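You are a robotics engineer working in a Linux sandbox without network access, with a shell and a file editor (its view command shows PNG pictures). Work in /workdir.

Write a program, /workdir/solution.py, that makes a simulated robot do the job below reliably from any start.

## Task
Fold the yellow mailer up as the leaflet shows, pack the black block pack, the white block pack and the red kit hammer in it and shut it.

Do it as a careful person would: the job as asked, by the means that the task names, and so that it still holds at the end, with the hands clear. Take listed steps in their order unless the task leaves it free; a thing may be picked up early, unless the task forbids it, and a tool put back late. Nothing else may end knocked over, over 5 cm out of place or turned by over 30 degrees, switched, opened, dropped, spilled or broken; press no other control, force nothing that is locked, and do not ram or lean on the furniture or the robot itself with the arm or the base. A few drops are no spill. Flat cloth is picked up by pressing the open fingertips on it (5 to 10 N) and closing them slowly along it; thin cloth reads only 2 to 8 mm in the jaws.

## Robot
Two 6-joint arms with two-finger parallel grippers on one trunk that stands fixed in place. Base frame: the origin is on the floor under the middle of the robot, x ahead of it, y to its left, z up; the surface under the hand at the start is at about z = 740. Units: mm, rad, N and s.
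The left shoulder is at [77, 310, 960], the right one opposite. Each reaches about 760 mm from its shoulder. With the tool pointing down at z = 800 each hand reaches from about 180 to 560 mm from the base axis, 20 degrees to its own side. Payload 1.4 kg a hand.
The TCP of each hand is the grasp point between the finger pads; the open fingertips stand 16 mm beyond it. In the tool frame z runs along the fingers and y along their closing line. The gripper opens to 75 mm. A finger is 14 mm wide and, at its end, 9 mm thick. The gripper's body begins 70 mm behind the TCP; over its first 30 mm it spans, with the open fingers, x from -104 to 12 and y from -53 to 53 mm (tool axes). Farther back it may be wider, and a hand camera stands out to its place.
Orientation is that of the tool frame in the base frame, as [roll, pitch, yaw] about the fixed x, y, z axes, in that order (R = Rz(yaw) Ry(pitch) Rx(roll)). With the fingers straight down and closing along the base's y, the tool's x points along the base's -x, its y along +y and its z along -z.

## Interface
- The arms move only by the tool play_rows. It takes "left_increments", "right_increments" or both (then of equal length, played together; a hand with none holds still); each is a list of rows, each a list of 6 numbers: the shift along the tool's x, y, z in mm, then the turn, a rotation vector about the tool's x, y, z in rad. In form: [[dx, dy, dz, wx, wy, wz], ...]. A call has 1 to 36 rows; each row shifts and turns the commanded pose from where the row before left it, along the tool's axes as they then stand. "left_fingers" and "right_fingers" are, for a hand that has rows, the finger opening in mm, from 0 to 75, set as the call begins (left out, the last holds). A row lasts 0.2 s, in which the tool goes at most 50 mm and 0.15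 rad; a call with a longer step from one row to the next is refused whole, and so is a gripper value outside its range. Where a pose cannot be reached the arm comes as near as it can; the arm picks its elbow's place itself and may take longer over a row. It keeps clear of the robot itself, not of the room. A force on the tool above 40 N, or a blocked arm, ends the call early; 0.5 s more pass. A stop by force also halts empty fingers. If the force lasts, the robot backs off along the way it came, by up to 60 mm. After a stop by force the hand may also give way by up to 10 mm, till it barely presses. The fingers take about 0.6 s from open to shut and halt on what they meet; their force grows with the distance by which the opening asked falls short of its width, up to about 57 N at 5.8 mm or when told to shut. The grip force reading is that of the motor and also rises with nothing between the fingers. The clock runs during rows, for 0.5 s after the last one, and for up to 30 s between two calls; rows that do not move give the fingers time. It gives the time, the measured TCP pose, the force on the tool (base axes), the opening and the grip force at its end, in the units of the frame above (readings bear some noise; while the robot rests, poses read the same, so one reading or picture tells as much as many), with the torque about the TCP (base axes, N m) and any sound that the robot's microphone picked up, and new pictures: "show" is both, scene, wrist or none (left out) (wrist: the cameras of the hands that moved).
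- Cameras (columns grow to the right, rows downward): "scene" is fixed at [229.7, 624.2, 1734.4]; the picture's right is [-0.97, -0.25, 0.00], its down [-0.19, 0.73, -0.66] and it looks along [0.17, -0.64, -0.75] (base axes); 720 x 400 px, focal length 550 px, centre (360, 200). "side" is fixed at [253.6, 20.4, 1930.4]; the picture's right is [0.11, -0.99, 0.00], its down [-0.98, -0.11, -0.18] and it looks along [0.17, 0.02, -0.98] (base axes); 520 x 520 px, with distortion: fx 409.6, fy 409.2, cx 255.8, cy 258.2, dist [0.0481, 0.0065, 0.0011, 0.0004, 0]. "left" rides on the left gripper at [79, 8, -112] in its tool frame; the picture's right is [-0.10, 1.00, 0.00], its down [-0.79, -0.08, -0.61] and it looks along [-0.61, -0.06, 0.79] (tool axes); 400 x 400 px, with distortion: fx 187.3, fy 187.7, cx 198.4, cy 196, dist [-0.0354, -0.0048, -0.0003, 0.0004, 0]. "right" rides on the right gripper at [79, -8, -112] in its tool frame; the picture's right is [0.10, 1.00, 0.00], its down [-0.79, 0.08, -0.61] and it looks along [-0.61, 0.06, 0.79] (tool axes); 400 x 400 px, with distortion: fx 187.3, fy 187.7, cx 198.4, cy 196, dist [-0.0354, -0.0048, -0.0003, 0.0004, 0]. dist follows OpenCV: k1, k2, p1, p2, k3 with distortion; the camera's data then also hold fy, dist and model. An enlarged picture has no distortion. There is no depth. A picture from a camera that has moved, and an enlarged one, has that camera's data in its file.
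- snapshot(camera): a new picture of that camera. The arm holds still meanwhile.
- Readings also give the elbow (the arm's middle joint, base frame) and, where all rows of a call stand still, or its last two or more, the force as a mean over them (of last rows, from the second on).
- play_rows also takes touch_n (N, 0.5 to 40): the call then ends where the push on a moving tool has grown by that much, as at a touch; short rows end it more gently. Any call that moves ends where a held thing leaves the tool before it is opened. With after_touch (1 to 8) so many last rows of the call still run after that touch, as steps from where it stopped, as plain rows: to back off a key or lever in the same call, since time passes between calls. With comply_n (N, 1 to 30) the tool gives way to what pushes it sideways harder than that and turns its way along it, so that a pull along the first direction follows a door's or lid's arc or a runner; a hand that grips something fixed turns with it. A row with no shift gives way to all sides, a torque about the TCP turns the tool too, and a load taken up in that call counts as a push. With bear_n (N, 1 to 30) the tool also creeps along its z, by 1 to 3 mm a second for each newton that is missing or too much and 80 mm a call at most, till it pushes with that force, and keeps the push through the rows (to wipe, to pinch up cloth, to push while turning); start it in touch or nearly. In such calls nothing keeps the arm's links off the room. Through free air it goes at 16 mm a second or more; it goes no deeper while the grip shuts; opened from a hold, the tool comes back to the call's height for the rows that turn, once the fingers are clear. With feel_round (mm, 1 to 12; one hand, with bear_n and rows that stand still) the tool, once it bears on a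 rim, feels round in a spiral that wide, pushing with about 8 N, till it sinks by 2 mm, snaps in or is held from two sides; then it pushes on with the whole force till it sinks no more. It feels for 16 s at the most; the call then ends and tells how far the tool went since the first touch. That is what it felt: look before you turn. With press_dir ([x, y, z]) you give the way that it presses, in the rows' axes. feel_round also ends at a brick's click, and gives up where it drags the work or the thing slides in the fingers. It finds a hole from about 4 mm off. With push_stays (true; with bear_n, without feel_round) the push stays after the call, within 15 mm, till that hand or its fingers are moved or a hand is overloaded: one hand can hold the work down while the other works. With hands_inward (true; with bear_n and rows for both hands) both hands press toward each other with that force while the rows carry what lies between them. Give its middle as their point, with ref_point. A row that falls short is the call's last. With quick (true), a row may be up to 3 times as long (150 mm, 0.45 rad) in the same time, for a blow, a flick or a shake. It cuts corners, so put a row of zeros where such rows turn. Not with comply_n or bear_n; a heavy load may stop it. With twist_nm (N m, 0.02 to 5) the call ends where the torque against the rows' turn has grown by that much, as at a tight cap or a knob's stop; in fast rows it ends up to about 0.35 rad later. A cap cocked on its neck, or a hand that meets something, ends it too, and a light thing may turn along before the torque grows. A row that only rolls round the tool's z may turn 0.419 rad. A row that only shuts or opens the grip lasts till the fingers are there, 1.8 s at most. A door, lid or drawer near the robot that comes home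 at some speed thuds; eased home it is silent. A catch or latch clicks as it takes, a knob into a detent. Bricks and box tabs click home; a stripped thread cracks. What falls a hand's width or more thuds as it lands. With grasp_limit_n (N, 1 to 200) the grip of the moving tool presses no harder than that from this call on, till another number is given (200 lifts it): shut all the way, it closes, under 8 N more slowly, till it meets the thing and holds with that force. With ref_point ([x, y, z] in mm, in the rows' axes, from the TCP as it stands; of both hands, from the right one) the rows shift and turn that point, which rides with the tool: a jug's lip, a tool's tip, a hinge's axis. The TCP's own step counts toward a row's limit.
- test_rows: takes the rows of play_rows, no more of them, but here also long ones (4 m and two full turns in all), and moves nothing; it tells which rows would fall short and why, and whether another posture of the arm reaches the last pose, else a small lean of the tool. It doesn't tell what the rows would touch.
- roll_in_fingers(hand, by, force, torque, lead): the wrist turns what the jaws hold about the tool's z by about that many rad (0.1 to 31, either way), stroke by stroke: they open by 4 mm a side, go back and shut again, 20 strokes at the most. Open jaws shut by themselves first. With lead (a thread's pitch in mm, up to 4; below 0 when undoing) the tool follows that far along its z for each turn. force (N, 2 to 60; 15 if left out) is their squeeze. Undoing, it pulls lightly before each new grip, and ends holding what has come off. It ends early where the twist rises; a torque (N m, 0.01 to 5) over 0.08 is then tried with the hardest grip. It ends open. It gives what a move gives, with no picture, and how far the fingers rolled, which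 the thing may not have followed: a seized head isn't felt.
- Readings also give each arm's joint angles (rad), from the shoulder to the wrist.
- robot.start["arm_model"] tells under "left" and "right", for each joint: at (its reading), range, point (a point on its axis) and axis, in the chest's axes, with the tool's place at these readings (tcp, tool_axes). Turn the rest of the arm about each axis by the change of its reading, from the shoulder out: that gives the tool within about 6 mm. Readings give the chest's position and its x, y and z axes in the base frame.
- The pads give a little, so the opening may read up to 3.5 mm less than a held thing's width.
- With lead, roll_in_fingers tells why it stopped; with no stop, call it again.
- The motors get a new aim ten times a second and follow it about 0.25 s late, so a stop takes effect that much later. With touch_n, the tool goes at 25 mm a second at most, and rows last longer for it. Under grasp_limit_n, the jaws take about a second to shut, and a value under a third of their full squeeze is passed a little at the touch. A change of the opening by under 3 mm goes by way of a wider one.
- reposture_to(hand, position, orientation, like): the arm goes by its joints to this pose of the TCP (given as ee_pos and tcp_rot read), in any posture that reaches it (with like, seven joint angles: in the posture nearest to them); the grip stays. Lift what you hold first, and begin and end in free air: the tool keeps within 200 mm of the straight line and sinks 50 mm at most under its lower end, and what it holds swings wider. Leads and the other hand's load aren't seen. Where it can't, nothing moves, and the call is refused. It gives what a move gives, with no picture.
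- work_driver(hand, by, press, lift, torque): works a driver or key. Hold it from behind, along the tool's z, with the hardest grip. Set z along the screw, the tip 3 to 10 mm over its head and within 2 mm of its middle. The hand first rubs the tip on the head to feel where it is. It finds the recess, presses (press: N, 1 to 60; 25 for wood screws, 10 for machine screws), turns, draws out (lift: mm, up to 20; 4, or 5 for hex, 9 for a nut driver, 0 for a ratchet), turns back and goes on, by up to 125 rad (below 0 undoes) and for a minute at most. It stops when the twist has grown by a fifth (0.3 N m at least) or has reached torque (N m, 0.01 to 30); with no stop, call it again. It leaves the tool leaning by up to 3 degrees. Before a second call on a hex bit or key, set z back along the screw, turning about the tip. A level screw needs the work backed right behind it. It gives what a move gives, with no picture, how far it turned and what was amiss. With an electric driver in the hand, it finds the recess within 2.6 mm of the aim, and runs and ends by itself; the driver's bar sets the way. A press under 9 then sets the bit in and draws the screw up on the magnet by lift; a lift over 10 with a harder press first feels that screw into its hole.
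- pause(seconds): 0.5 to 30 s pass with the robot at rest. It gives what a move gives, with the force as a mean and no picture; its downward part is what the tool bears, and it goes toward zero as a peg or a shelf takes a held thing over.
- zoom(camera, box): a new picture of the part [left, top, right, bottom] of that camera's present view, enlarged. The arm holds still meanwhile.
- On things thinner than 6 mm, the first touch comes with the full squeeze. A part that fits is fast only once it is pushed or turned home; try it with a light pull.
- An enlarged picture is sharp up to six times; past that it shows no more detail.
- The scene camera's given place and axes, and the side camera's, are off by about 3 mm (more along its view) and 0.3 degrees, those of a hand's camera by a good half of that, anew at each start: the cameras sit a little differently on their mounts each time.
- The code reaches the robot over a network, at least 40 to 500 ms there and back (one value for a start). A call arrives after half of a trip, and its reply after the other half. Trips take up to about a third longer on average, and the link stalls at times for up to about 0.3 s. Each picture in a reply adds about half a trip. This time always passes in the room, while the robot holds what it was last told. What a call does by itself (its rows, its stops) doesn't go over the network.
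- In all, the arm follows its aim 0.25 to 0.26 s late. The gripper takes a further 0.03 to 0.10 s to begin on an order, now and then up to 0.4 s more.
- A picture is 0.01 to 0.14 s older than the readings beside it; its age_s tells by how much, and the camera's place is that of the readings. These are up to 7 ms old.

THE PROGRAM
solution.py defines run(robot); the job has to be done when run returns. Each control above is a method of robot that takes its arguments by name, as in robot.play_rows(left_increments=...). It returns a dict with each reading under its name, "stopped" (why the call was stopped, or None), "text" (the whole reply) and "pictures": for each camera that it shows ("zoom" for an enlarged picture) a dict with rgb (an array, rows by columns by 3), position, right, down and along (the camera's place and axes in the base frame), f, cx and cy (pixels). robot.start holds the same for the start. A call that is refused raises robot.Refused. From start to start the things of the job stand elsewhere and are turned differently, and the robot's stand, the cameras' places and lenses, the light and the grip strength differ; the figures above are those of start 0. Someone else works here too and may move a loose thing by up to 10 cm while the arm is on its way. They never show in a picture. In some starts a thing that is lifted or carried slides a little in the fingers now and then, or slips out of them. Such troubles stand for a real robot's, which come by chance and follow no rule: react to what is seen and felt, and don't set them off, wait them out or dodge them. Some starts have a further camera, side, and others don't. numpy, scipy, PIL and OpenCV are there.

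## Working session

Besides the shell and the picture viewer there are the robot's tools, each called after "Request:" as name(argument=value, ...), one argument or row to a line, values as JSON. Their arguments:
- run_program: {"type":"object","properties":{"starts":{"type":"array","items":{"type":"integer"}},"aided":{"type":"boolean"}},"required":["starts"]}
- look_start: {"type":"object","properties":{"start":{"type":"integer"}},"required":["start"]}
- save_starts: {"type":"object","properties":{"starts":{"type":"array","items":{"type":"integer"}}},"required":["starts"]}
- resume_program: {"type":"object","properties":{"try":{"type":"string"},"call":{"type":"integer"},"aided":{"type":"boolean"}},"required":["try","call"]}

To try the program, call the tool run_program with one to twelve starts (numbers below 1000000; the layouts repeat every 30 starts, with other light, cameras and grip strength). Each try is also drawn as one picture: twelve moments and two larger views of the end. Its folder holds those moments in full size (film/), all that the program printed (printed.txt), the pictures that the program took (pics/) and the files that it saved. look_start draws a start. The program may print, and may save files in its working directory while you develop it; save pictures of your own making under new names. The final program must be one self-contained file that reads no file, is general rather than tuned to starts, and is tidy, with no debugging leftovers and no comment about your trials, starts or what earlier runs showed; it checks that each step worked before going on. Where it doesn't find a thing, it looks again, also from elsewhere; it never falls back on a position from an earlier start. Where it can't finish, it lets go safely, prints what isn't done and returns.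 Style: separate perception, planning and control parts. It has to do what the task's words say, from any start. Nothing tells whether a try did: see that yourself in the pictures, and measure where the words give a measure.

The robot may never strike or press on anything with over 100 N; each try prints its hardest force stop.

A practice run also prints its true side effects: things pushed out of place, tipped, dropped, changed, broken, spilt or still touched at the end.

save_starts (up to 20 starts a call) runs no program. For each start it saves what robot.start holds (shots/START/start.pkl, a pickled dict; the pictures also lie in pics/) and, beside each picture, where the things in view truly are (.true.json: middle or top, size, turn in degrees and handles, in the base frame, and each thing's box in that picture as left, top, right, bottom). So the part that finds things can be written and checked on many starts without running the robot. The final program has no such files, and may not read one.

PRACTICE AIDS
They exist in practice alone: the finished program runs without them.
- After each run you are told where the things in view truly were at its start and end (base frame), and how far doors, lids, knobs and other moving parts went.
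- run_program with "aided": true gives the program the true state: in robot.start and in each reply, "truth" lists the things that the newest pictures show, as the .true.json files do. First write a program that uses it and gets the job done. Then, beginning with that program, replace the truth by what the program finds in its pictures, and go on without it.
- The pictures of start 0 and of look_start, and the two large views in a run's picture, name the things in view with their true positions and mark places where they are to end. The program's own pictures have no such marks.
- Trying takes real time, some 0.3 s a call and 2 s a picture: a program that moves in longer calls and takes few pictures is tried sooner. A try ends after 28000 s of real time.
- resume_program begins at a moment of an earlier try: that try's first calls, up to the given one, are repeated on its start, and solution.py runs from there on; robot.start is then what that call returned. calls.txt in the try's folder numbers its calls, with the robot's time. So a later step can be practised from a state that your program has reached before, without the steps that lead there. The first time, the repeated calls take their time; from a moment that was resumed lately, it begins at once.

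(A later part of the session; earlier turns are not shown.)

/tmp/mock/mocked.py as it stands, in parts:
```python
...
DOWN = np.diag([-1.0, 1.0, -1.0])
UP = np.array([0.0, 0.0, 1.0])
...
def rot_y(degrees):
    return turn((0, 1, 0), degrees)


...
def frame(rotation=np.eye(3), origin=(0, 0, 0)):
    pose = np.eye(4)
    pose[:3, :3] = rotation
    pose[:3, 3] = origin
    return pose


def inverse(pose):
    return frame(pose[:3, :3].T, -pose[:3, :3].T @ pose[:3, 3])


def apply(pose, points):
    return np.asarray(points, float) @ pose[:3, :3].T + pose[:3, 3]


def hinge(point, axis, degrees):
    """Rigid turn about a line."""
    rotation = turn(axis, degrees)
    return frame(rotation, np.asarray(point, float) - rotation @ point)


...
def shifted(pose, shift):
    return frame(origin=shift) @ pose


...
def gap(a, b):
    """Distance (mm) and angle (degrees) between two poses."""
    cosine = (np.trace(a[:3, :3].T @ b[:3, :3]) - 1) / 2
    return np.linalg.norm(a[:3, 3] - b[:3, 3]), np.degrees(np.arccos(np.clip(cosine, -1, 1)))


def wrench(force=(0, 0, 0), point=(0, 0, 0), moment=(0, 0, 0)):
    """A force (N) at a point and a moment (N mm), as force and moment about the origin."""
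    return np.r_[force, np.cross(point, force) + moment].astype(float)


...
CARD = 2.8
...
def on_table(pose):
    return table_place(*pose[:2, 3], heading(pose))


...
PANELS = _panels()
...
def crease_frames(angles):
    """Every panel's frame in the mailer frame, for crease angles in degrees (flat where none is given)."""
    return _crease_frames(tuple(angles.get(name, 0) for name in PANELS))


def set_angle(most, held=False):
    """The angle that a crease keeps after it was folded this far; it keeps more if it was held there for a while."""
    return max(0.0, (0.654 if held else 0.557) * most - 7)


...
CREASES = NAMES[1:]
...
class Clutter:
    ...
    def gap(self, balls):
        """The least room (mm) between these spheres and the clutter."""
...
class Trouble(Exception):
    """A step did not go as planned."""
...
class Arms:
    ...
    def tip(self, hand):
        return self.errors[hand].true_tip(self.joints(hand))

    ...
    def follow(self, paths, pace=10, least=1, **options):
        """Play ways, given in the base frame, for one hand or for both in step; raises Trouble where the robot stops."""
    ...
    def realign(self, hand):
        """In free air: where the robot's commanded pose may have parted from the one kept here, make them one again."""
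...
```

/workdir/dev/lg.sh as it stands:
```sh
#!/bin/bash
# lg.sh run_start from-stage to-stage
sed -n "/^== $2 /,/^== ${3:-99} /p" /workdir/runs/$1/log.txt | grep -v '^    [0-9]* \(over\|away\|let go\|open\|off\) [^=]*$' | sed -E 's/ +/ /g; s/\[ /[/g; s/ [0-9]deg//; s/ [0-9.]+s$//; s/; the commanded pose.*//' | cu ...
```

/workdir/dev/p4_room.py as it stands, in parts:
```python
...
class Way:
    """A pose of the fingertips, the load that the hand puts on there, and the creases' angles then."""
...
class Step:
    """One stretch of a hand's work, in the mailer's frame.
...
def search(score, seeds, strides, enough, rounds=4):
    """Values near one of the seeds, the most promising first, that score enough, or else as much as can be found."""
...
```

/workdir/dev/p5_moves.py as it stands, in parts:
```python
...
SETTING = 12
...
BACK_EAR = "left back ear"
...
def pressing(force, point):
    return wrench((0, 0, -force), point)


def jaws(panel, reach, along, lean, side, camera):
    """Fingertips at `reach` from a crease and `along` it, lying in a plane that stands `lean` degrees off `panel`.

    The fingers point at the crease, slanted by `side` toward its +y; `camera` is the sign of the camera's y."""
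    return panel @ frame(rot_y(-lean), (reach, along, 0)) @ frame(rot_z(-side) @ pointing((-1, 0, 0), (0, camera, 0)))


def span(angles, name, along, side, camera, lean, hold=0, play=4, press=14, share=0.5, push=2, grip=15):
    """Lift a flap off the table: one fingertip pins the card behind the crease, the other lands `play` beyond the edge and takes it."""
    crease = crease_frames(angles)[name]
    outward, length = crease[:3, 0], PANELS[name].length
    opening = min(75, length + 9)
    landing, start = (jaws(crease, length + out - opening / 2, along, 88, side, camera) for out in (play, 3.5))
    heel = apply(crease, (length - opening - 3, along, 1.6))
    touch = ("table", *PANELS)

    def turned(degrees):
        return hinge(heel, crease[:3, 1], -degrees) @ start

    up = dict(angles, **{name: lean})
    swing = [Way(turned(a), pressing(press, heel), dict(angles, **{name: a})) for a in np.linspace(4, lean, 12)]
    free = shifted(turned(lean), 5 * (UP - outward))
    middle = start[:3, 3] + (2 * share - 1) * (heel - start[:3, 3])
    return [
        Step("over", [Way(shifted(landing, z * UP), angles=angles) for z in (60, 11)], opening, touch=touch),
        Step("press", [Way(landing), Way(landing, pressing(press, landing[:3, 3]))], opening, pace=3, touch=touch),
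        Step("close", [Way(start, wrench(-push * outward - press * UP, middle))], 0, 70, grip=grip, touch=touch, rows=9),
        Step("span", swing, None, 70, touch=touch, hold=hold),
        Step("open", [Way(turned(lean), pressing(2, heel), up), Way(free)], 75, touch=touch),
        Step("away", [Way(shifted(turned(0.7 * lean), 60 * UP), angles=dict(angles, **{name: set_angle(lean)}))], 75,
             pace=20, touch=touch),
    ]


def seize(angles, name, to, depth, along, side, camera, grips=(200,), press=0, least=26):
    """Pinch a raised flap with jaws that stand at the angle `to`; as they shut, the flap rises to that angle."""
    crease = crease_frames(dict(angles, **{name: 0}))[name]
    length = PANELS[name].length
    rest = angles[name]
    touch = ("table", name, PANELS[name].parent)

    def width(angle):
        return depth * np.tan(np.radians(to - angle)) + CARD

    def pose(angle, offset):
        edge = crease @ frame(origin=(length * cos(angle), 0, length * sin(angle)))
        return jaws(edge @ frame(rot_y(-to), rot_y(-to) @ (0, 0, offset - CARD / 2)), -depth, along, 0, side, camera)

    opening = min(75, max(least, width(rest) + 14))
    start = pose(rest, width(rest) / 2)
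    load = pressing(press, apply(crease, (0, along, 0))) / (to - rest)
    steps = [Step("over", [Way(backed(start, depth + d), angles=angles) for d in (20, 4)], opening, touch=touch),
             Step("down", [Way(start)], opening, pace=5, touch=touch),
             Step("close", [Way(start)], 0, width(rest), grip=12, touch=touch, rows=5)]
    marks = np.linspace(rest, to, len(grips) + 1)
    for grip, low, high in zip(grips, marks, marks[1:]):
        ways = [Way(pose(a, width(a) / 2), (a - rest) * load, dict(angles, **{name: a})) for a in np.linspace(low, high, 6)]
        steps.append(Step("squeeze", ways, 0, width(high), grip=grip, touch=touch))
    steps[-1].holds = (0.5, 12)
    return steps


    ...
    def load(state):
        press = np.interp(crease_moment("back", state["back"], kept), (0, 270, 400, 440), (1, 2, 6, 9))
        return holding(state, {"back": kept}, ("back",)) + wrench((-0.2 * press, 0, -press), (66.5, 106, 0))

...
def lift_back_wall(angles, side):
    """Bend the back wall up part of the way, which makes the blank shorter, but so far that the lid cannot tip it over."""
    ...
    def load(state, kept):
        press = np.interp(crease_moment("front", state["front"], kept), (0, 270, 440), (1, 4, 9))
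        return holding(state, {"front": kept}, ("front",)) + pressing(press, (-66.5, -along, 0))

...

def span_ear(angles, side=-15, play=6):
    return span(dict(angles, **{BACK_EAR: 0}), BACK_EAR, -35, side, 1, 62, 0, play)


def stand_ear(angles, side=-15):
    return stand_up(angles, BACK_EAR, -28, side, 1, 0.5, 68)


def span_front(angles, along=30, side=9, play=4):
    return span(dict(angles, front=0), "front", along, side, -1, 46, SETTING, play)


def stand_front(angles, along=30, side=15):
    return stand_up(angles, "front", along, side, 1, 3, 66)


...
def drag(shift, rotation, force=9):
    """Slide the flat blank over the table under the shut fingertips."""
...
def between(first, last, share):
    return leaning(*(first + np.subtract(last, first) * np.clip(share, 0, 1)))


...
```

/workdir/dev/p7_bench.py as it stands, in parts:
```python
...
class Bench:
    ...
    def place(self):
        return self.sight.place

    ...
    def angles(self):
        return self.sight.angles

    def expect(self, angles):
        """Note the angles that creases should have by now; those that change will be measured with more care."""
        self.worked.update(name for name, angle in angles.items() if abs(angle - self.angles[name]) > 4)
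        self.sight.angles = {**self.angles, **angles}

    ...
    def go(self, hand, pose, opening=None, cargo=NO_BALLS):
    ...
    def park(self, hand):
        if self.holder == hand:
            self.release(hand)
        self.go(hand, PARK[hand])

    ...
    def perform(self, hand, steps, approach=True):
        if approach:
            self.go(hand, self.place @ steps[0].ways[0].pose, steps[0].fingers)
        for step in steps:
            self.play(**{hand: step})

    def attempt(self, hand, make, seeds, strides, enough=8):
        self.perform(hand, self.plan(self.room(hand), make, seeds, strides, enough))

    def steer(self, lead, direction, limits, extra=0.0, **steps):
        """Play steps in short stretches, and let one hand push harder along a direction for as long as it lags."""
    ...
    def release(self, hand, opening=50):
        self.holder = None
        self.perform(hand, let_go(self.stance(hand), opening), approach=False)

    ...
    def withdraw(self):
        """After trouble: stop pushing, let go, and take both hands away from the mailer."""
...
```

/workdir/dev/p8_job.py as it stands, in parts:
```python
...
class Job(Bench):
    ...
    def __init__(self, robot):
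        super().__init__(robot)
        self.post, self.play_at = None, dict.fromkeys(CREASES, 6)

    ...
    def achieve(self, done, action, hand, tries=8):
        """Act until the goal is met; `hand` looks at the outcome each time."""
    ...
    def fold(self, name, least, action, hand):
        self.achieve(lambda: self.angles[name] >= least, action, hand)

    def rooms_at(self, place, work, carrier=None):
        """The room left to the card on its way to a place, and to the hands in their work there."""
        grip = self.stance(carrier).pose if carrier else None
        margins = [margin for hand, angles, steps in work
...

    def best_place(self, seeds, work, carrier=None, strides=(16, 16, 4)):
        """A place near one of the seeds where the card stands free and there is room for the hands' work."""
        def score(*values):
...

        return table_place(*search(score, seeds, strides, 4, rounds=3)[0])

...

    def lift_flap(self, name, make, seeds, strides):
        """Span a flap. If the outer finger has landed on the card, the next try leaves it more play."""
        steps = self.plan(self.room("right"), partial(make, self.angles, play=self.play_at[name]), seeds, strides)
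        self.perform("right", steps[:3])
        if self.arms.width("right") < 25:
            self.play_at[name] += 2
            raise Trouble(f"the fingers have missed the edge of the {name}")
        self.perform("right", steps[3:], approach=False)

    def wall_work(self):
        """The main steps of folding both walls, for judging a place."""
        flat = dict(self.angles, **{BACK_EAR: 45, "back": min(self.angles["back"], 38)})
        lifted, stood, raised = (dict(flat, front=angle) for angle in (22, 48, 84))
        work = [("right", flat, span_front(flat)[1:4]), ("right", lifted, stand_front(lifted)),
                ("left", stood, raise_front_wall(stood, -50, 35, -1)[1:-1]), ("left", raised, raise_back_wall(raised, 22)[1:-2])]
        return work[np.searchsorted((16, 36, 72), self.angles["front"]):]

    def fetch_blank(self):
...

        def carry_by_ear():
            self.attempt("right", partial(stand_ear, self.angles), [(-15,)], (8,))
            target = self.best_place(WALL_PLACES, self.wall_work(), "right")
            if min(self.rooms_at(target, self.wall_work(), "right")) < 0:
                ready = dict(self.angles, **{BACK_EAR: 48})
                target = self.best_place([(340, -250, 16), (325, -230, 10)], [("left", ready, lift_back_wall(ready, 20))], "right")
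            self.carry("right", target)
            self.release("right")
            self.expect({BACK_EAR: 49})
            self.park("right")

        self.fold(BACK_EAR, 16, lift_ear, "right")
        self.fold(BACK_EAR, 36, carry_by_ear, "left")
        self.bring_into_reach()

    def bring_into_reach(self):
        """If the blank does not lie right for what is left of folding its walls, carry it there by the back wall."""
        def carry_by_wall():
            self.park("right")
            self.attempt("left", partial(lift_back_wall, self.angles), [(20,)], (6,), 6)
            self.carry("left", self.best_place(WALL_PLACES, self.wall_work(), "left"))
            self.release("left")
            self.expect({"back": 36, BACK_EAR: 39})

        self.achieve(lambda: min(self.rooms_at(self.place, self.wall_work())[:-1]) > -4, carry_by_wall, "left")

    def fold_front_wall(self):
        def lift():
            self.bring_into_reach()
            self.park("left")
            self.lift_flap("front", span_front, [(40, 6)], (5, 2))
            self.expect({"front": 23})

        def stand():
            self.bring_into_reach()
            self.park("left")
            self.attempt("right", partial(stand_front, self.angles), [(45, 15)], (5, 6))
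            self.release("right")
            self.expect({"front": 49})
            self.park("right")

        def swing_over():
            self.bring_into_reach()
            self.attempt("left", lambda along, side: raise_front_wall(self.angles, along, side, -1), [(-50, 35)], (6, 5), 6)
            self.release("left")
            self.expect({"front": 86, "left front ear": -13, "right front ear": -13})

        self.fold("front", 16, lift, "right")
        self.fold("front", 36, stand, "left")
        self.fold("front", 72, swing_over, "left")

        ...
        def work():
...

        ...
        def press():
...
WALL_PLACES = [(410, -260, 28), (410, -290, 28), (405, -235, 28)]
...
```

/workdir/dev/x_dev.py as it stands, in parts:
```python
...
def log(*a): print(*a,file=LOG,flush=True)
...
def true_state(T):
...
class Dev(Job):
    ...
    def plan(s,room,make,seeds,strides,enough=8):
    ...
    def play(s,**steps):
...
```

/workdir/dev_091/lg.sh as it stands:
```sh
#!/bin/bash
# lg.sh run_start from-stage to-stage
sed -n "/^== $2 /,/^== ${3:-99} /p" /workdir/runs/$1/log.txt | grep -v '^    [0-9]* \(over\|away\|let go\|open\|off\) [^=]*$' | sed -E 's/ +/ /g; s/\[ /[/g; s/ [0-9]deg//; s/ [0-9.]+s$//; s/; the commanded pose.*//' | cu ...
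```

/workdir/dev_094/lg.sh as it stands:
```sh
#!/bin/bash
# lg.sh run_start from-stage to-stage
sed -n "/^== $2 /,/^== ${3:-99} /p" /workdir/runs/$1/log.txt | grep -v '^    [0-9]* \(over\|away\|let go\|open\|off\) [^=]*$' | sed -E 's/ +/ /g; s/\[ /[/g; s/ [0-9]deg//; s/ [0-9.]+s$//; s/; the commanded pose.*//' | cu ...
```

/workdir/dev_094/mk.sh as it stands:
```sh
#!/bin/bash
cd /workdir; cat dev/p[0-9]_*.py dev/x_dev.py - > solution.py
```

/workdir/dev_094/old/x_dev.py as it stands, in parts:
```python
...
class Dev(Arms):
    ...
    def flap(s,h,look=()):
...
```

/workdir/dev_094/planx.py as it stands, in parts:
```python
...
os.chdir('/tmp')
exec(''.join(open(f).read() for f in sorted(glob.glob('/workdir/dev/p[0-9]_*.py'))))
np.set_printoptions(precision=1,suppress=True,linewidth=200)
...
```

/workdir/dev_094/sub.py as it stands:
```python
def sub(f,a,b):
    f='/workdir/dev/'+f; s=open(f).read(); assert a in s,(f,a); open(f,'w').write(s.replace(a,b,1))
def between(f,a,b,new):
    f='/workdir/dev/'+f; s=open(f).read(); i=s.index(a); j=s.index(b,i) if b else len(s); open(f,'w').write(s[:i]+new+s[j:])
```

```bash
cd /workdir/runs; for s in 68 74 79 76 98; do echo "## $s"; grep -h "^EXP\|drifted\|FAILED" 097_start$s/log.txt | cut -c1-170; done; cd ../dev; ./lg.sh 097_start60 1 3 | head -60
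```

```text
## 68
EXP 3 12 0.9 2 15 7.1 -0.7 74.9 -0.0 0.7 0.1 7.9 0.1 0.5 55.5 -0.0 2.0 15.6 13.4 -25.7 3.5 8.0 10.3 -0.0 0.1 1.3
EXP 3 15 0.7 2 19 12.4 -0.5 75.1 -0.0 0.0 0.1 9.5 -2.7 0.6 42.7 -2.2 -0.0 0.9 10.7 -23.9 2.3 0.0 8.0 0.0 21.0 2.3
EXP 4 12 0.5 2 12 11.0 -0.4 75.0 -0.0 0.0 0.3 6.8 -1.8 0.7 52.7 -0.0 1.1 7.9 6.4 -15.0 6.2 26.6 4.5 0.0 0.6 3.6
EXP 4 12 0.7 0 19 10.0 -0.4 74.7 -0.0 0.0 0.2 7.1 0.9 0.4 46.5 -0.0 -0.0 0.0 6.4 -12.5 5.1 23.1 3.6 0.0 0.2 2.8
EXP 3 15 0.5 2 12 8.4 -0.6 74.6 -0.0 0.0 0.0 11.6 0.9 -1.1 62.8 0.4 0.2 7.2 9.2 -10.2 5.8 43.6 3.6 0.0 0.3 8.9
EXP 5 15 0.9 2 15 12.2 -0.6 74.7 -0.0 0.0 0.0 9.0 0.8 0.2 50.9 -0.0 -0.0 1.5 11.2 -23.4 2.6 0.0 13.4 -0.0 32.1 0.9
EXP 4 9 0.9 0 9 10.1 0.2 75.1 -0.0 0.0 0.1 5.0 -0.4 0.8 41.8 -0.0 0.0 0.7 8.2 -12.8 6.8 18.1 3.6 -0.0 0.0 -0.5
EXP 4 15 0.9 0 12 10.4 -0.8 74.9 -0.0 0.0 0.0 9.8 4.4 -0.1 51.5 1.8 -0.0 1.1 10.0 -22.9 3.0 4.8 11.2 0.0 0.6 5.3
EXP 5 12 0.5 2 9 13.3 -0.2 74.9 -0.0 0.0 0.0 9.2 -0.9 0.2 57.3 -0.0 0.0 7.0 8.2 -13.3 6.0 35.1 4.5 0.0 0.4 1.1
EXP 5 15 0.5 2 19 14.6 -0.8 74.6 -0.0 0.0 0.0 11.3 -2.2 0.3 41.3 -1.3 -0.0 2.6 8.9 -19.8 3.7 9.1 3.6 -0.0 0.2 1.9
EXP 5 15 0.9 2 9 15.8 -0.8 74.9 -0.0 0.0 0.0 12.8 2.1 -0.7 56.1 -0.0 0.0 6.0 9.6 -9.4 5.9 39.6 3.6 0.0 0.1 4.6
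EXP 5 9 0.9 2 12 12.9 0.1 74.6 -0.0 0.0 0.1 4.8 -4.1 0.8 43.7 -3.1 0.0 2.3 6.6 -8.5 6.2 20.2 -0.0 0.0 0.0 0.8
EXP 3 15 0.9 0 9 12.2 -0.5 74.8 -0.0 0.0 0.1 10.3 3.2 0.2 46.3 0.9 0.0 1.3 10.6 -16.3 4.8 18.8 5.8 0.1 0.1 8.8
EXP 4 12 0.9 2 12 14.2 -0.0 75.0 -0.0 0.0 0.2 5.0 -13.8 0.8 15.2 -0.9 -0.0 0.1 4.8 0.0 0.0 0.0 0.0 0.0 0.0 0.0
EXP 5 15 0.9 2 12 14.6 -0.4 75.0 -0.0 0.0 0.0 9.4 0.0 0.4 46.8 -0.0 -0.0 2.5 11.0 -13.7 4.6 23.5 2.2 0.0 0.6 1.4
EXP 3 15 0.7 0 15 12.3 -1.3 75.0 -0.0 0.0 0.1 10.4 3.0 -0.3 53.8 0.9 0.9 8.7 8.5 -15.2 4.8 27.5 4.5 0.0 0.0 3.8
EXP 6 12 0.5 2 9 14.8 -0.4 74.8 -0.0 0.0 0.0 8.0 0.8 -0.6 57.3 -0.0 0.3 5.5 8.0 -12.4 6.3 34.7 4.9 0.0 0.0 2.5
EXP 4 15 0.9 0 15 14.4 -0.7 74.8 -0.0 0.0 0.0 10.6 2.1 -0.0 43.7 1.3 -0.0 1.0 8.9 -18.3 4.1 14.8 7.2 -0.0 0.3 1.9
EXP 4 12 0.9 0 9 11.8 -0.2 74.7 -0.0 0.0 0.1 6.5 -1.8 0.3 40.9 1.3 -0.0 0.7 9.5 -15.3 5.2 18.2 7.2 0.0 0.2 7.1
EXP 5 9 0.5 2 19 13.9 0.2 74.6 -0.0 0.0 0.4 3.9 -14.3 1.3 27.0 -13.9 0.0 0.1 -0.7 -15.3 6.3 0.1 -10.7 0.0 46.0 0.4
EXP 3 9 0.5 2 19 11.1 -0.0 74.9 -0.0 0.0 0.3 4.7 -7.4 0.8 39.4 -5.8 0.0 0.0 3.3 -12.2 5.1 13.0 -2.2 -0.0 0.1 1.7
drifted
## 74
EXP 5 15 0.7 0 19 7.3 0.9 75.2 -0.0 0.1 0.0 12.1 0.4 1.5 55.9 1.3 1.0 13.4 14.0 -14.7 7.0 32.3 3.6 0.0 0.1 5.7
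EXP 3 12 0.5 2 19 5.3 1.3 75.1 -0.0 0.0 0.0 10.9 -2.6 1.8 53.8 0.5 0.6 13.7 13.8 -15.1 7.0 30.1 2.2 0.0 0.1 8.4
EXP 5 12 0.9 0 12 7.7 1.3 74.3 -0.0 0.0 0.0 9.7 0.7 2.1 53.8 0.9 1.4 7.6 13.4 -24.4 6.1 22.2 4.5 0.0 0.3 6.1
EXP 6 9 0.9 0 12 7.7 1.7 74.6 -0.0 0.0 0.1 5.9 -1.3 2.8 52.1 1.3 1.7 8.2 8.7 -13.2 8.4 33.6 3.6 0.0 0.0 1.5
EXP 5 12 0.9 0 9 8.2 1.4 74.8 -0.0 0.0 0.2 8.5 0.6 2.3 54.9 1.3 1.4 5.7 8.5 -19.2 7.1 30.2 3.6 0.0 0.0 6.3
EXP 4 15 0.9 0 15 7.0 1.0 74.4 -0.0 0.0 0.0 13.0 2.4 0.9 58.4 1.3 0.5 9.4 12.1 -28.1 5.9 22.4 4.5 0.0 0.0 7.0
EXP 3 15 0.5 0 19 6.8 1.2 74.5 -0.0 0.0 0.1 12.1 0.2 1.2 52.5 1.8 0.7 14.8 15.1 -17.2 6.5 27.2 4.0 0.0 0.2 9.2
EXP 4 9 0.5 2 9 7.6 1.4 74.9 -0.0 0.0 0.0 7.3 -6.0 2.3 52.1 -3.1 0.0 5.2 7.5 -18.5 7.5 28.9 -1.3 0.0 0.3 2.8
EXP 6 12 0.7 0 9 8.9 1.5 74.6 -0.0 0.0 0.0 9.1 0.4 1.2 59.6 0.9 0.1 6.0 9.6 -10.7 8.5 46.3 3.1 0.0 0.0 7.7
EXP 3 12 0.5 0 9 6.3 1.5 75.0 -0.0 0.0 0.0 11.2 -0.1 1.4 59.2 1.3 0.2 6.1 10.9 -10.2 8.4 45.7 2.7 0.0 0.0 9.5
EXP 6 12 0.5 2 15 9.7 1.4 75.0 -0.0 0.0 0.0 10.8 -1.7 1.7 56.4 1.3 0.5 9.4 9.4 -27.5 5.8 12.7 6.7 -0.0 0.6 2.9
EXP 4 12 0.7 0 19 7.2 1.4 75.2 -0.0 0.0 0.1 9.8 0.1 1.9 55.4 1.3 0.8 11.3 12.0 -14.4 7.7 34.0 2.7 0.0 0.2 5.2
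EXP 5 9 0.9 2 15 8.4 1.5 74.6 -0.0 0.0 0.1 7.9 -1.4 2.1 53.8 0.9 1.0 10.1 9.1 -18.8 8.3 25.0 4.5 0.0 0.0 1.3
EXP 3 12 0.7 2 9 7.4 1.1 74.9 -0.0 0.0 0.1 11.1 -1.5 1.7 60.0 1.3 0.1 6.2 9.7 -14.6 8.1 40.3 3.6 0.0 0.1 6.2
EXP 6 9 0.9 0 12 8.7 1.7 74.5 -0.0 0.0 0.0 7.3 -0.1 2.5 51.2 1.3 1.4 6.5 7.7 -28.7 5.7 0.0 9.3 0.0 25.5 1.5
EXP 4 12 0.7 0 12 8.4 1.0 74.9 -0.0 0.0 0.1 10.5 0.5 1.9 52.0 2.2 0.0 7.1 13.0 -13.3 7.3 33.3 3.1 0.0 0.1 6.6
EXP 6 12 0.5 2 12 8.6 1.7 74.9 -0.0 0.0 0.0 10.1 -3.9 1.4 57.1 -1.3 0.0 8.5 9.3 -17.3 7.6 37.5 0.9 0.0 0.3 6.9
EXP 3 15 0.9 2 19 4.8 1.3 74.5 -0.0 0.0 0.1 14.3 0.1 1.2 58.8 1.3 0.4 13.1 15.5 -11.3 7.5 41.5 3.1 0.0 0.0 11.5
EXP 4 9 0.7 2 15 6.6 1.7 75.1 -0.0 0.0 0.1 8.9 -2.4 2.1 55.1 0.9 0.6 12.1 11.7 -15.2 7.8 33.6 2.2 0.0 0.0 4.8
EXP 3 12 0.5 2 15 4.8 1.8 74.8 -0.0 0.0 0.0 9.5 -3.0 1.7 58.1 -0.0 0.1 8.6 10.9 -14.0 7.6 36.6 2.2 0.0 0.1 8.5
EXP 6 9 0.7 0 15 8.9 1.5 75.2 -0.0 0.0 0.2 8.8 0.0 2.1 53.3 1.3 1.2 12.8 12.7 -11.6 8.3 35.6 3.5 0.0 0.1 2.4
EXP 5 15 0.5 2 15 8.2 1.1 74.9 -0.0 0.0 0.0 13.2 -1.1 1.1 59.4 1.3 0.1 11.9 14.6 -26.8 5.5 21.5 5.8 0.0 0.0 7.5
drifted
## 79
EXP 6 12 0.9 2 15 8.7 0.1 75.1 -0.0 0.0 0.1 11.6 -1.1 1.0 56.9 2.2 0.9 11.6 11.7 -16.8 6.6 33.1 4.9 0.0 0.1 8.2
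EXP 5 15 0.7 0 19 5.6 0.1 74.8 -0.0 0.0 0.1 12.2 0.3 0.4 58.7 1.3 1.0 12.8 15.6 -11.0 7.1 40.8 3.1 0.0 0.0 9.6
EXP 4 12 0.9 2 15 4.6 0.2 74.9 -0.0 0.0 0.0 12.1 -1.0 0.2 63.1 -0.0 0.0 9.8 11.1 -13.2 7.2 44.2 2.2 0.0 0.0 8.1
EXP 6 9 0.7 0 9 7.3 0.3 74.7 -0.0 0.0 0.0 6.3 -1.5 1.4 59.4 1.3 0.7 5.8 9.1 -12.6 7.9 43.0 3.6 0.0 0.1 4.5
EXP 4 9 0.5 0 19 3.1 0.7 74.9 -0.0 0.0 0.1 9.3 -26.9 1.7 0.1 -0.9 -0.0 45.6 9.8 0.0 0.0 0.0 0.0 0.0 0.0 0.0
EXP 5 12 0.7 2 15 4.8 0.3 74.9 -0.0 0.0 0.1 12.3 -1.7 0.5 61.1 -0.0 0.4 9.4 12.5 -9.8 7.9 48.4 2.2 0.0 0.0 7.5
EXP 4 12 0.5 0 15 3.7 0.3 74.8 -0.0 0.0 0.1 12.0 -2.3 0.7 61.9 -0.0 0.3 9.3 12.9 -12.1 8.0 47.7 2.2 0.0 0.1 8.0
EXP 6 15 0.9 0 9 5.1 -0.2 74.4 -0.0 0.0 0.1 16.3 2.1 -0.3 66.7 1.3 0.0 6.2 14.5 -11.4 7.9 50.4 3.6 0.2 0.0 10.5
EXP 3 9 0.5 0 19 3.0 0.7 74.8 -0.0 0.0 0.1 10.1 -1.1 1.5 50.8 0.9 1.9 14.4 13.3 -13.6 7.7 32.2 2.2 0.0 0.1 2.7
EXP 4 15 0.9 0 19 1.6 0.4 74.6 -0.0 0.0 0.1 16.7 0.9 0.2 61.1 -0.0 0.9 15.1 17.0 -15.6 7.2 39.3 2.2 0.0 0.1 9.5
EXP 6 12 0.5 0 15 6.0 0.3 75.2 -0.0 0.0 0.0 13.5 -0.2 0.2 62.3 2.2 0.2 9.4 12.7 -0.6 9.9 61.4 2.2 14.3 11.2 11.2
EXP 5 9 0.7 2 12 4.3 0.6 74.9 -0.0 0.0 0.1 10.6 -2.2 1.1 58.2 -0.0 1.0 8.7 10.1 -14.9 7.4 38.0 2.2 0.0 0.3 4.4
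EXP 4 9 0.9 0 9 3.9 0.6 74.8 -0.0 0.0 0.1 9.7 -0.1 0.5 64.4 1.3 0.6 5.7 8.8 -6.3 8.7 53.9 2.2 0.0 0.0 9.0
drifted
## 76
EXP 4 15 0.5 2 9 5.4 -0.1 75.0 -0.0 0.1 0.0 14.5 -0.0 0.3 69.9 -0.0 0.1 5.5 12.3 0.9 9.5 67.6 -0.0 14.0 7.9 9.7
EXP 6 9 0.5 0 19 4.9 0.8 74.9 -0.0 0.3 0.1 7.5 0.9 1.4 59.0 -0.0 1.5 12.6 10.3 -1.3 12.8 53.5 -0.0 16.1 14.8 10.2
EXP 3 15 0.9 0 12 4.2 -0.1 74.9 -0.0 0.2 0.0 13.2 4.3 -0.2 70.1 -0.0 0.5 8.5 13.1 0.7 9.4 68.2 -0.0 14.1 8.6 12.3
EXP 3 15 0.5 0 15 0.2 2.6 74.6 -0.0 -0.0 0.1 15.3 -28.1 1.4 0.1 -1.4 0.1 7.8 15.3 0.0 0.0 0.0 0.0 0.0 0.0 0.0
EXP 6 12 0.7 2 9 0.7 3.1 74.3 -0.0 0.0 0.0 12.7 -7.7 2.0 43.4 -1.9 0.0 0.8 10.1 -36.5 3.4 0.3 2.2 0.1 14.0 5.3
EXP 4 9 0.9 0 9 2.8 0.7 75.0 -0.0 0.3 0.0 6.4 0.2 1.7 63.0 -0.9 1.7 6.0 6.7 -10.1 8.9 45.6 -0.0 0.1 0.1 2.6
EXP 5 15 0.9 2 15 3.9 0.4 74.8 -0.0 0.3 0.1 12.2 1.4 0.5 71.1 -0.0 0.4 11.2 13.0 0.6 9.5 68.5 -0.0 14.6 12.0 14.0
EXP 4 12 0.5 2 15 0.5 2.8 74.7 -0.0 -0.0 0.1 13.3 -8.5 2.0 44.9 -1.4 0.0 3.9 15.1 -36.5 4.0 0.0 4.5 0.1 30.9 2.3
EXP 6 15 0.7 2 15 4.4 0.2 74.9 -0.0 0.5 0.0 11.4 1.5 0.4 69.8 1.4 0.7 9.7 13.1 1.8 9.3 68.7 1.4 14.6 9.1 11.9
EXP 6 15 0.9 0 9 3.7 0.3 75.1 -0.0 1.0 0.0 12.9 4.1 0.2 73.4 1.4 1.2 6.4 13.1 1.7 9.4 70.8 1.4 15.5 4.8 12.6
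EXP 6 15 0.9 0 19 4.7 -0.0 75.0 -0.5 1.2 0.0 12.4 3.6 0.2 67.1 0.9 2.4 12.9 14.6 0.6 10.1 64.8 0.9 16.4 14.8 12.8
EXP 5 15 0.9 0 9 0.3 2.7 74.5 -0.0 0.0 0.0 15.5 -7.7 1.3 44.1 -0.0 0.1 5.3 15.9 -28.8 5.1 17.9 2.2 0.2 0.1 8.7
EXP 6 9 0.7 2 15 2.3 0.7 74.9 -0.0 1.5 0.1 8.5 -0.5 1.3 68.5 -0.0 2.3 9.5 9.9 -1.5 10.9 62.5 -0.9 16.5 10.4 8.2
EXP 5 12 0.9 2 19 1.0 2.5 74.4 -0.0 0.1 0.1 13.0 -8.7 2.0 44.7 -1.4 0.2 1.9 11.1 -27.3 5.0 17.9 0.9 0.2 0.0 7.4
EXP 4 15 0.9 0 12 0.5 2.2 74.9 -0.0 0.1 0.1 15.5 -7.6 1.4 43.4 -0.5 0.3 1.2 12.6 -28.9 4.7 15.0 2.2 0.3 0.1 8.1
EXP 5 15 0.9 2 19 0.9 2.1 74.7 -0.0 0.1 0.1 17.5 -8.5 1.3 43.9 -0.0 0.2 2.4 16.3 -33.1 3.9 10.4 2.2 0.3 0.1 7.4
drifted
## 98
EXP 3 12 0.7 2 12 7.6 -0.8 75.1 -0.0 0.3 0.2 7.3 -2.2 0.6 54.8 -0.0 1.5 8.8 8.8 -11.4 6.6 35.5 2.2 0.0 0.0 4.1
EXP 4 15 0.7 0 15 7.8 -0.8 74.9 -0.0 0.0 0.0 10.1 1.5 -0.1 55.3 1.4 1.4 12.4 15.1 -12.9 6.0 35.2 4.5 0.0 0.2 3.7
EXP 5 12 0.7 0 12 10.0 -0.4 74.9 -0.0 0.0 0.0 7.8 0.5 0.0 52.2 1.3 0.0 6.2 9.5 -14.2 5.4 28.4 2.7 0.0 0.1 5.2
EXP 4 15 0.5 0 19 9.9 -0.6 74.9 -0.0 0.0 0.1 10.1 -22.6 0.4 0.2 4.0 -0.0 1.3 9.4 0.0 0.0 0.0 0.0 0.0 0.0 0.0
EXP 5 12 0.9 0 19 11.7 0.5 74.7 -0.0 0.0 0.1 8.5 -11.3 0.7 22.2 5.4 0.0 0.8 8.3 0.0 0.0 0.0 0.0 0.0 0.0 0.0
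EXP 6 15 0.5 2 12 13.1 -0.4 75.1 -0.0 0.0 0.0 10.9 -2.2 0.2 55.4 0.4 0.4 7.4 9.0 -15.1 5.3 33.8 3.6 0.0 0.1 7.1
EXP 5 15 0.7 0 15 10.5 -0.4 75.0 -0.0 0.0 0.1 8.6 1.6 0.3 46.8 1.3 -0.0 0.0 10.5 -18.7 4.6 17.7 3.6 -0.0 0.0 3.6
EXP 4 9 0.7 2 12 10.2 0.1 74.7 -0.0 0.0 0.1 6.4 -6.3 1.4 40.1 -3.1 -0.0 1.9 6.2 -16.2 5.5 13.4 0.9 0.0 0.2 -0.5
EXP 4 12 0.5 0 9 12.0 -0.1 75.0 -0.0 0.0 0.0 8.8 -22.7 0.5 0.0 -0.0 -0.0 46.3 8.7 0.0 0.0 0.0 0.0 0.0 0.0 0.0
EXP 4 9 0.5 2 9 10.9 0.0 75.1 -0.0 0.0 0.0 6.3 -6.1 0.8 45.3 -3.1 0.0 2.8 4.9 -13.4 5.7 19.3 -0.9 -0.0 0.4 1.3
EXP 4 9 0.7 0 15 12.0 0.3 74.8 -0.0 0.0 0.2 6.1 -4.9 1.4 36.3 -0.9 -0.0 0.1 3.4 -17.3 4.4 4.5 3.6 -0.0 0.4 3.6
drifted
== 1 bringing the blank into reach call 64 t116 cpu13
 place (335,-255,-8.5) slide 33
 plan r [0] 8 floor@drag | 8 floor@off
 67 press r [0 0 1] err [0 0 -2] w 0.1 
 68 drag r [-50 -60 1] err [3 -2 -2] w 0.1 M(-31,-32,2.0)
73 t138 look r (346,-244,-6.2) 0.91 d(1,0,0.3)
 plan r [-15] 7 back@open | 7 back@close
 MOVED 74 black two-by-four brick [425.0, 395.0, 746.0] [323.0, 362.0, 746.0]
 76 press r [100 137 1] err [-1 -2 0] w 70.8 
 77 close r [99 137 1] err [-2 1 -1] w 51.7 
 78 span r [98 110 20] err [-3 -5 -19] w 30.4 lbe=12 M(-1,-3,-0.3)
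84 t164 look r (345,-252,-6.8) 0.92 d(1,-0,-0.2) lbe=13[12]
 plan r [-15] 7 back@open | 7 back@close
 87 press r [99 136 1] err [-2 -2 -1] w 71.8 
 88 close r [100 134 1] err [-1 -2 0] w 58.9 
 89 span r [100 114 36] err [-1 -1 -3] w 41.3 lbe=81
 90 open r [99 112 45] err [-2 2 1] w 74.9 lbe=38
95 t188 look r (344,-254,-6.6) 0.93 d(1,0,-0.1) lbe=39[38]
 plan l [6.] -39 reach@squeeze | -39 reach@swing
96 TROUBLE the left hand has no room for 'squeeze' because of reach
104 t205 look l (343,-255,-6.8) 0.90 d(0,-1,-0.3)
 plan l [6.] -39 table@swing | -39 table@swing
104 TROUBLE the left hand has no room for 'swing' because of table
113 t223 look l (343,-255,-6.9) 0.90 d(0,-1,-0.4)
 plan l [6.] -40 reach@squeeze | -40 reach@swing
113 TROUBLE the left hand has no room for 'squeeze' because of reach
122 t242 look l (343,-254,-6.9) 0.91 d(0,-1,-0.4)
 plan l [6.] -40 reach@squeeze | -40 reach@swing
122 TROUBLE the left hand has no room for 'squeeze' because of reach
131 t259 look l (344,-255,-6.9) 0.92 d(1,-1,-0.3)
 plan l [6.] -40 reach@squeeze | -40 reach@swing
131 TROUBLE the left hand has no room for 'squeeze' because of reach
140 t278 look l (343,-254,-6.8) 0.91 d(0,-1,-0.3)
 plan l [6.] -39 table@swing | -39 table@swing
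140 TROUBLE the left hand has no room for 'swing' because of table
149 t295 look l (343,-254,-6.9) 0.90 d(0,-0,-0.4)
 plan l [6.] -40 reach@squeeze | -40 reach@swing
149 TROUBLE the left hand has no room for 'squeeze' because of reach
158 t315 look l (342,-255,-6.9) 0.91 d(-0,-1,-0.4)
 plan l [6.] -40 reach@squeeze | -40 reach@swing
158 TROUBLE the left hand has no room for 'squeeze' because of reach
167 t333 look l (343,-254,-6.9) 0.91 d(0,-0,-0.4)
FAILED Unfinished('8 tries fell short') 
```

```bash
cd /workdir/dev; grep -n "class Step" -A22 p*.py | cut -d- -f3- | head -40; grep -n "def score" -B14 -A6 p4_room.py | cut -d- -f2-; grep " over r" ../runs/096_start68/log.txt | head -8
```

```text
p4_room.py:21:class Step:
    """One stretch of a hand's work, in the mailer's frame.

    `fingers` is the opening asked for and `width` the one expected; `touch` names what the fingers may meet.
    After the step the opening has to lie within `holds`, and the hand within `slack` of its aim; then it waits for `hold` seconds."""

    def __init__(self, name, ways, fingers=None, width=None, grip=None, pace=10, touch=(), rows=1, hold=0, holds=None, slack=45):
        self.name, self.ways, self.fingers, self.grip = name, ways, fingers, grip
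        self.width = fingers if width is None else width
        self.pace, self.touch, self.rows, self.hold, self.holds, self.slack = pace, touch, rows, hold, holds, slack


def card_gap(balls, states, touch=()):
    """The least room (mm) between spheres in the mailer's frame and the card or the table, and what sets it.

    `balls` has one set of spheres for each of the card's `states`."""
    frames = [crease_frames(angles) for angles in states]
    gaps = {"table": balls[..., 2]}
    for name, panel in PANELS.items():
        poses = np.array([f[name] for f in frames])
        gaps[name] = panel.distance((balls[..., :3] - poses[:, None, :3, 3]) @ poses[:, :3, :3])
    allowance = 11 * (np.arange(balls.shape[1]) < FINGER_COUNT)
    return min(((d - balls[..., 3] + allowance * (name in touch)).min(), name) for name, d in gaps.items())
        for step in steps:
            states = []
            for way in step.ways:
                angles = way.angles or angles
                states.append(angles)
            poses = self.place @ np.array([way.pose for way in step.ways])
            loads = np.array([move_wrench(self.place, way.load) for way in step.ways])
            joints = solve_joints(self.hand, poses)[0]
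            gaps = [(self.reach(poses, loads).min(), "reach"),
                    (2.5 * (MOST_BEND - abs(joint_bends(self.hand, joints, loads)).max()), "the arm's softness"),
                    *self.gaps(arm_balls(self.hand, joints, step.width), states, step.touch)]
            found += [(room, what, step.name) for room, what in gaps]
        return found

105:    def score(self, steps):
        return soft_least([room for room, *_ in self.margins(steps)])

    def clearance(self, joints, opening, cargo=NO_BALLS):
        """The least room (mm) around the arm in any of these postures, with `cargo` riding on the hand."""
        balls = np.concatenate([arm_balls(self.hand, joints, opening), moved_balls(forward(self.hand, joints), cargo)], 1)
        return min(self.gaps(balls, [self.angles]))[0]
    62 over r [102 142  17] err [1 0 4] 0deg w 64.9 
    73 over r [100 141  14] err [-1  0  1] 0deg w 65.4 
    84 over r [ 91 154  43] err [-2  2  0] 0deg w 30.1 
    114 over r [-106  -37   14] err [ 0 -2  2] 0deg w 74.1  M(-1,0,-0.1)
    126 over r [-107  -37   14] err [ 0 -2  2] 0deg w 74.9 
    144 over r [-106  -20   14] err [0 0 2] 0deg w 74.6  M(-0,-1,-0.0)
    162 over r [-108  -21   14] err [-1 -1  1] 0deg w 75.0  M(0,-1,-0.1)
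    180 over r [-107  -19   15] err [-1  1  2] 1deg w 75.0  M(-0,-1,-0.0)
```

```bash
cd /workdir/dev; python3 - <<'E'
import sys; sys.path.insert(0,'/workdir/dev')
from sub import *
between('p5_moves.py','def span(','def seize(','''def span(angles, name, along, side, camera, lean, hold=0, press=14, bias=0.2, grip=15, first=92, play=7):
    """Lift a flap off the table: one finger slides up to its edge and takes it, while the other pins the card behind the crease."""
    crease = crease_frames(angles)[name]
    outward, length = crease[:3, 0], PANELS[name].length
    opening = min(75, length + 3)
    start = jaws(crease, length + 1 - opening / 2, along, 88, side, camera)
    toe, heel = apply(crease, (length + 5, along, -CARD / 2)), apply(crease, (length - opening - 5, along, CARD / 2))
    on_toe = hinge(toe, crease[:3, 1], first - 88) @ start
    touch = ("table", *PANELS)

    def turned(degrees):
        return hinge(heel, crease[:3, 1], -degrees) @ start

    def sliding(out):
        return Way(shifted(on_toe, out * outward), pressing(3, toe), angles)

    up = dict(angles, **{name: lean})
    swing = [Way(turned(a), pressing(press, heel), dict(angles, **{name: a})) for a in np.linspace(4, lean, 12)]
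    free = shifted(turned(lean), 5 * (UP - outward))
    return [
        Step("over", [Way(shifted(sliding(play).pose, z * UP), angles=angles) for z in (60, 11)], opening, touch=touch),
        Step("touch", [Way(sliding(play).pose), sliding(play)], opening, pace=3, touch=touch),
        Step("slide", [sliding(out) for out in np.linspace(0, -4, 6)], opening, pace=3, touch=touch),
        Step("press", [Way(start, wrench(-press * (UP + bias * outward), start[:3, 3]))], opening, touch=touch),
        Step("close", [Way(start, pressing(press, start[:3, 3]))], 0, 70, grip=grip, touch=touch, rows=7),
        Step("span", swing, None, 70, touch=touch, hold=hold),
        Step("open", [Way(turned(lean), pressing(2, heel), up), Way(free)], 75, touch=touch),
        Step("away", [Way(shifted(turned(0.7 * lean), 60 * UP), angles=dict(angles, **{name: set_angle(lean)}))], 75,
             pace=20, touch=touch),
    ]


''')
between('p5_moves.py','def span_ear(','def stand_ear(','''def span_ear(angles, side=-15):
    return span(dict(angles, **{BACK_EAR: 0}), BACK_EAR, -35, side, 1, 62)


''')
between('p5_moves.py','def span_front(','def stand_front(','''def span_front(angles, along=30, side=9):
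    return span(dict(angles, front=0), "front", along, side, -1, 46, SETTING)


''')
sub('p8_job.py','span_front(flat)[1:4]','span_front(flat)[3:6]')
sub('p8_job.py','self.post, self.play_at = None, dict.fromkeys(CREASES, 6)','self.post = None')
between('p8_job.py','    def lift_flap(','    def wall_work(','''    def lift_flap(self, name, make, seeds, strides):
        """Span a flap. The outer finger pushes the blank a little, so its edge is where that finger is."""
        over, touch, slide, press, close, *lift = self.plan(self.room("right"), partial(make, self.angles), seeds, strides)
        outward = crease_frames({})[name][:3, 0]
        self.perform("right", [over, touch])
        self.steer("right", lambda state: -outward, (0, 6), 1.5, right=slide)
        pushed = outward @ (inverse(self.place) @ self.arms.tip("right") - press.ways[0].pose)[:3, 3]
        self.sight.place = self.place @ frame(origin=min(pushed, 0) * outward)
        self.perform("right", [press, close], approach=False)
        if self.arms.width("right") < 25:
            raise Trouble(f"the fingers have missed the edge of the {name}")
        self.perform("right", lift, approach=False)

''')
between('p8_job.py','        def carry_by_ear():','    def fold_front_wall(','''        self.fold(BACK_EAR, 16, lift_ear, "right")
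        self.bring_into_reach()

    def bring_into_reach(self):
        """If the blank does not lie right for what is left of folding its walls, carry it there by its ear or its back wall."""
        def ear_stands():
            return self.angles[BACK_EAR] >= 36 or self.angles["back"] > 20

        def carry_by_ear():
            self.park("left")
            self.attempt("right", partial(stand_ear, self.angles), [(-15,)], (8,))
            target = self.best_place(WALL_PLACES, self.wall_work(), "right")
            if min(self.rooms_at(target, self.wall_work(), "right")) < 0:
                ready = dict(self.angles, **{BACK_EAR: 48})
                target = self.best_place([(340, -250, 16), (325, -230, 10)], [("left", ready, lift_back_wall(ready, 20))], "right")
            self.carry("right", target)
            self.release("right")
            self.expect({BACK_EAR: 49})
            self.park("right")

        def carry_by_wall():
            self.park("right")
            self.attempt("left", partial(lift_back_wall, self.angles), [(20,)], (6,), 6)
            self.carry("left", self.best_place(WALL_PLACES, self.wall_work(), "left"))
            self.release("left")
            self.expect({"back": 36, BACK_EAR: 39})

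        def carry():
            room = max(min(self.rooms_at(self.place, [("left", self.angles, lift_back_wall(self.angles, side))])[:-1]) for side in (8, 20, 32))
            (carry_by_wall if ear_stands() and (room > -4 or self.angles["back"] > 20) else carry_by_ear)()

        self.achieve(lambda: ear_stands() and min(self.rooms_at(self.place, self.wall_work())[:-1]) > -4, carry, "left")

''')
E
python3 - <<'E'
import glob
exec(''.join(open(f).read() for f in sorted(glob.glob('/workdir/dev/p[0-9]_*.py'))))
np.set_printoptions(precision=1,suppress=True)
A=dict.fromkeys(CREASES,0)
for st,w in ((span_front(A),75),(span_ear(A),64.5)):
  for s in st[1:6]:
    p=s.ways[-1].pose if s.name!='span' else s.ways[0].pose
    print(s.name,[apply(p,(0,y,0)) for y in (-w/2,w/2)],s.ways[-1].load[:3])
E
./mk.sh <<'E'
def run(robot):
    d=Dev(robot); d.verbose=2; d.work(0,1)
    if d.stage<2: return
    rng=np.random.default_rng(int(abs(robot.start['left_ee_pos'][0]*10+d.place[0,3]*7)))
    d.park('left'); d.verbose=0; home=d.place.copy()
    def truth():
        M,A=true_state(d.arms.truth); return on_table(d.gauge@M),A.get('front',0)
    M,_=truth(); d.gauge=d.place@inverse(M)@d.gauge; out=np.array([-1.,0,0])
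    for i in range(16):
        P=dict(press=rng.choice([14,18]),bias=rng.choice([.1,.3]),first=rng.choice([89,92]),grip=int(rng.choice([13,18,30])))
        d.sight.place=truth()[0]
        try:
            if gap(home,d.place)[0]>16:
                sh=apply(inverse(d.place),home[:3,3]); d.attempt('right',lambda tilt:drag(1.3*sh,d.place[:3,:3].T@rot_y(-tilt)@DOWN),[(0,)],(5,)); d.sight.place=truth()[0]
            M0=d.place.copy()
            if i%6==0: v=search(lambda a,s:d.room('right').score(span_front(d.angles,a,s)),[(40,6)],(5,2),8)[0]
            st=span(dict(d.angles,front=0),'front',v[0],v[1],-1,14,0,**P); st[5].ways=st[5].ways[::3]+st[5].ways[-1:]
            if P['grip']==30: st[4].fingers=69; st[4].rows=2
            for w in st[5].ways: w.angles=None
            row=[]
            d.go('right',d.place@st[0].ways[0].pose,75)
            for s in st[:7]:
                s.slack=60
                for w in s.ways: w.angles=dict(d.angles,front=0)
                if s.name=='slide':
                    ex=d.steer('right',lambda state:-out,(0,6),1.5,right=s)
                    pushed=out@(inverse(d.place)@d.arms.tip('right')-st[3].ways[0].pose)[:3,3]; d.sight.place=d.place@frame(origin=min(pushed,0)*out)
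                else: d.play(right=s)
                M,a=truth(); t=inverse(M)@d.arms.tip('right'); W=d.arms.width('right')
                if s.name in('touch','slide','press','close'): row+=['%s %.1f z%.1f M%.0f'%(s.name[0],-apply(t,(0,np.sign(-t[0,1])*W/2,0))[0]-137.7,t[2,3],(inverse(M0)@M)[0,3])]
                if s.name=='slide': row+=['x%.1f'%ex]
                if s.name in('close','span'): row+=['w%.1f a%.1f G%.0f F%.0f'%(W,a,d.arms.reply['right_gripper_force'],np.linalg.norm(d.arms.reply['right_wrist_force']))]
                if s.name=='close' and W<25: break
            log('EXP',*P.values(),'|',' | '.join(row))
            d.play(right=Step('up',[Way(st[0].ways[0].pose)],75,slack=60))
        except Trouble as e:
            log('EXPT',*P.values(),str(e)[:90],row); 
            d.arms.follow({'right':[Way(shifted(d.arms.tip('right'),30*UP))]},right_fingers=75.0); d.arms.realign('right')
    d.withdraw()
E
```

```text
touch [array([-146.1,  -30. ,    0.3]), array([-71.5, -30. ,   8.2])] [ 0.  0. -3.]
slide [array([-135.1,  -30. ,    0.3]), array([-60.5, -30. ,   8.2])] [ 0.  0. -3.]
press [array([-139.1,  -30. ,    0.1]), array([-64.1, -30. ,   2.7])] [  2.8  -0.  -14. ]
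close [array([-139.1,  -30. ,    0.1]), array([-64.1, -30. ,   2.7])] [  0.   0. -14.]
span [array([-139.1,  -30. ,    5.7]), array([-64.1, -30. ,   3.1])] [  0.   0. -14.]
touch [array([101.5, 111.4,   7.3]), array([101.5, 175.5,   0.6])] [ 0.  0. -3.]
slide [array([101.5, 100.4,   7.3]), array([101.5, 164.5,   0.6])] [ 0.  0. -3.]
press [array([101.5, 104. ,   2.5]), array([101.5, 168.5,   0.3])] [ -0.   -2.8 -14. ]
close [array([101.5, 104. ,   2.5]), array([101.5, 168.5,   0.3])] [  0.   0. -14.]
span [array([101.5, 104. ,   2.9]), array([101.5, 168.5,   5.2])] [  0.   0. -14.]
```

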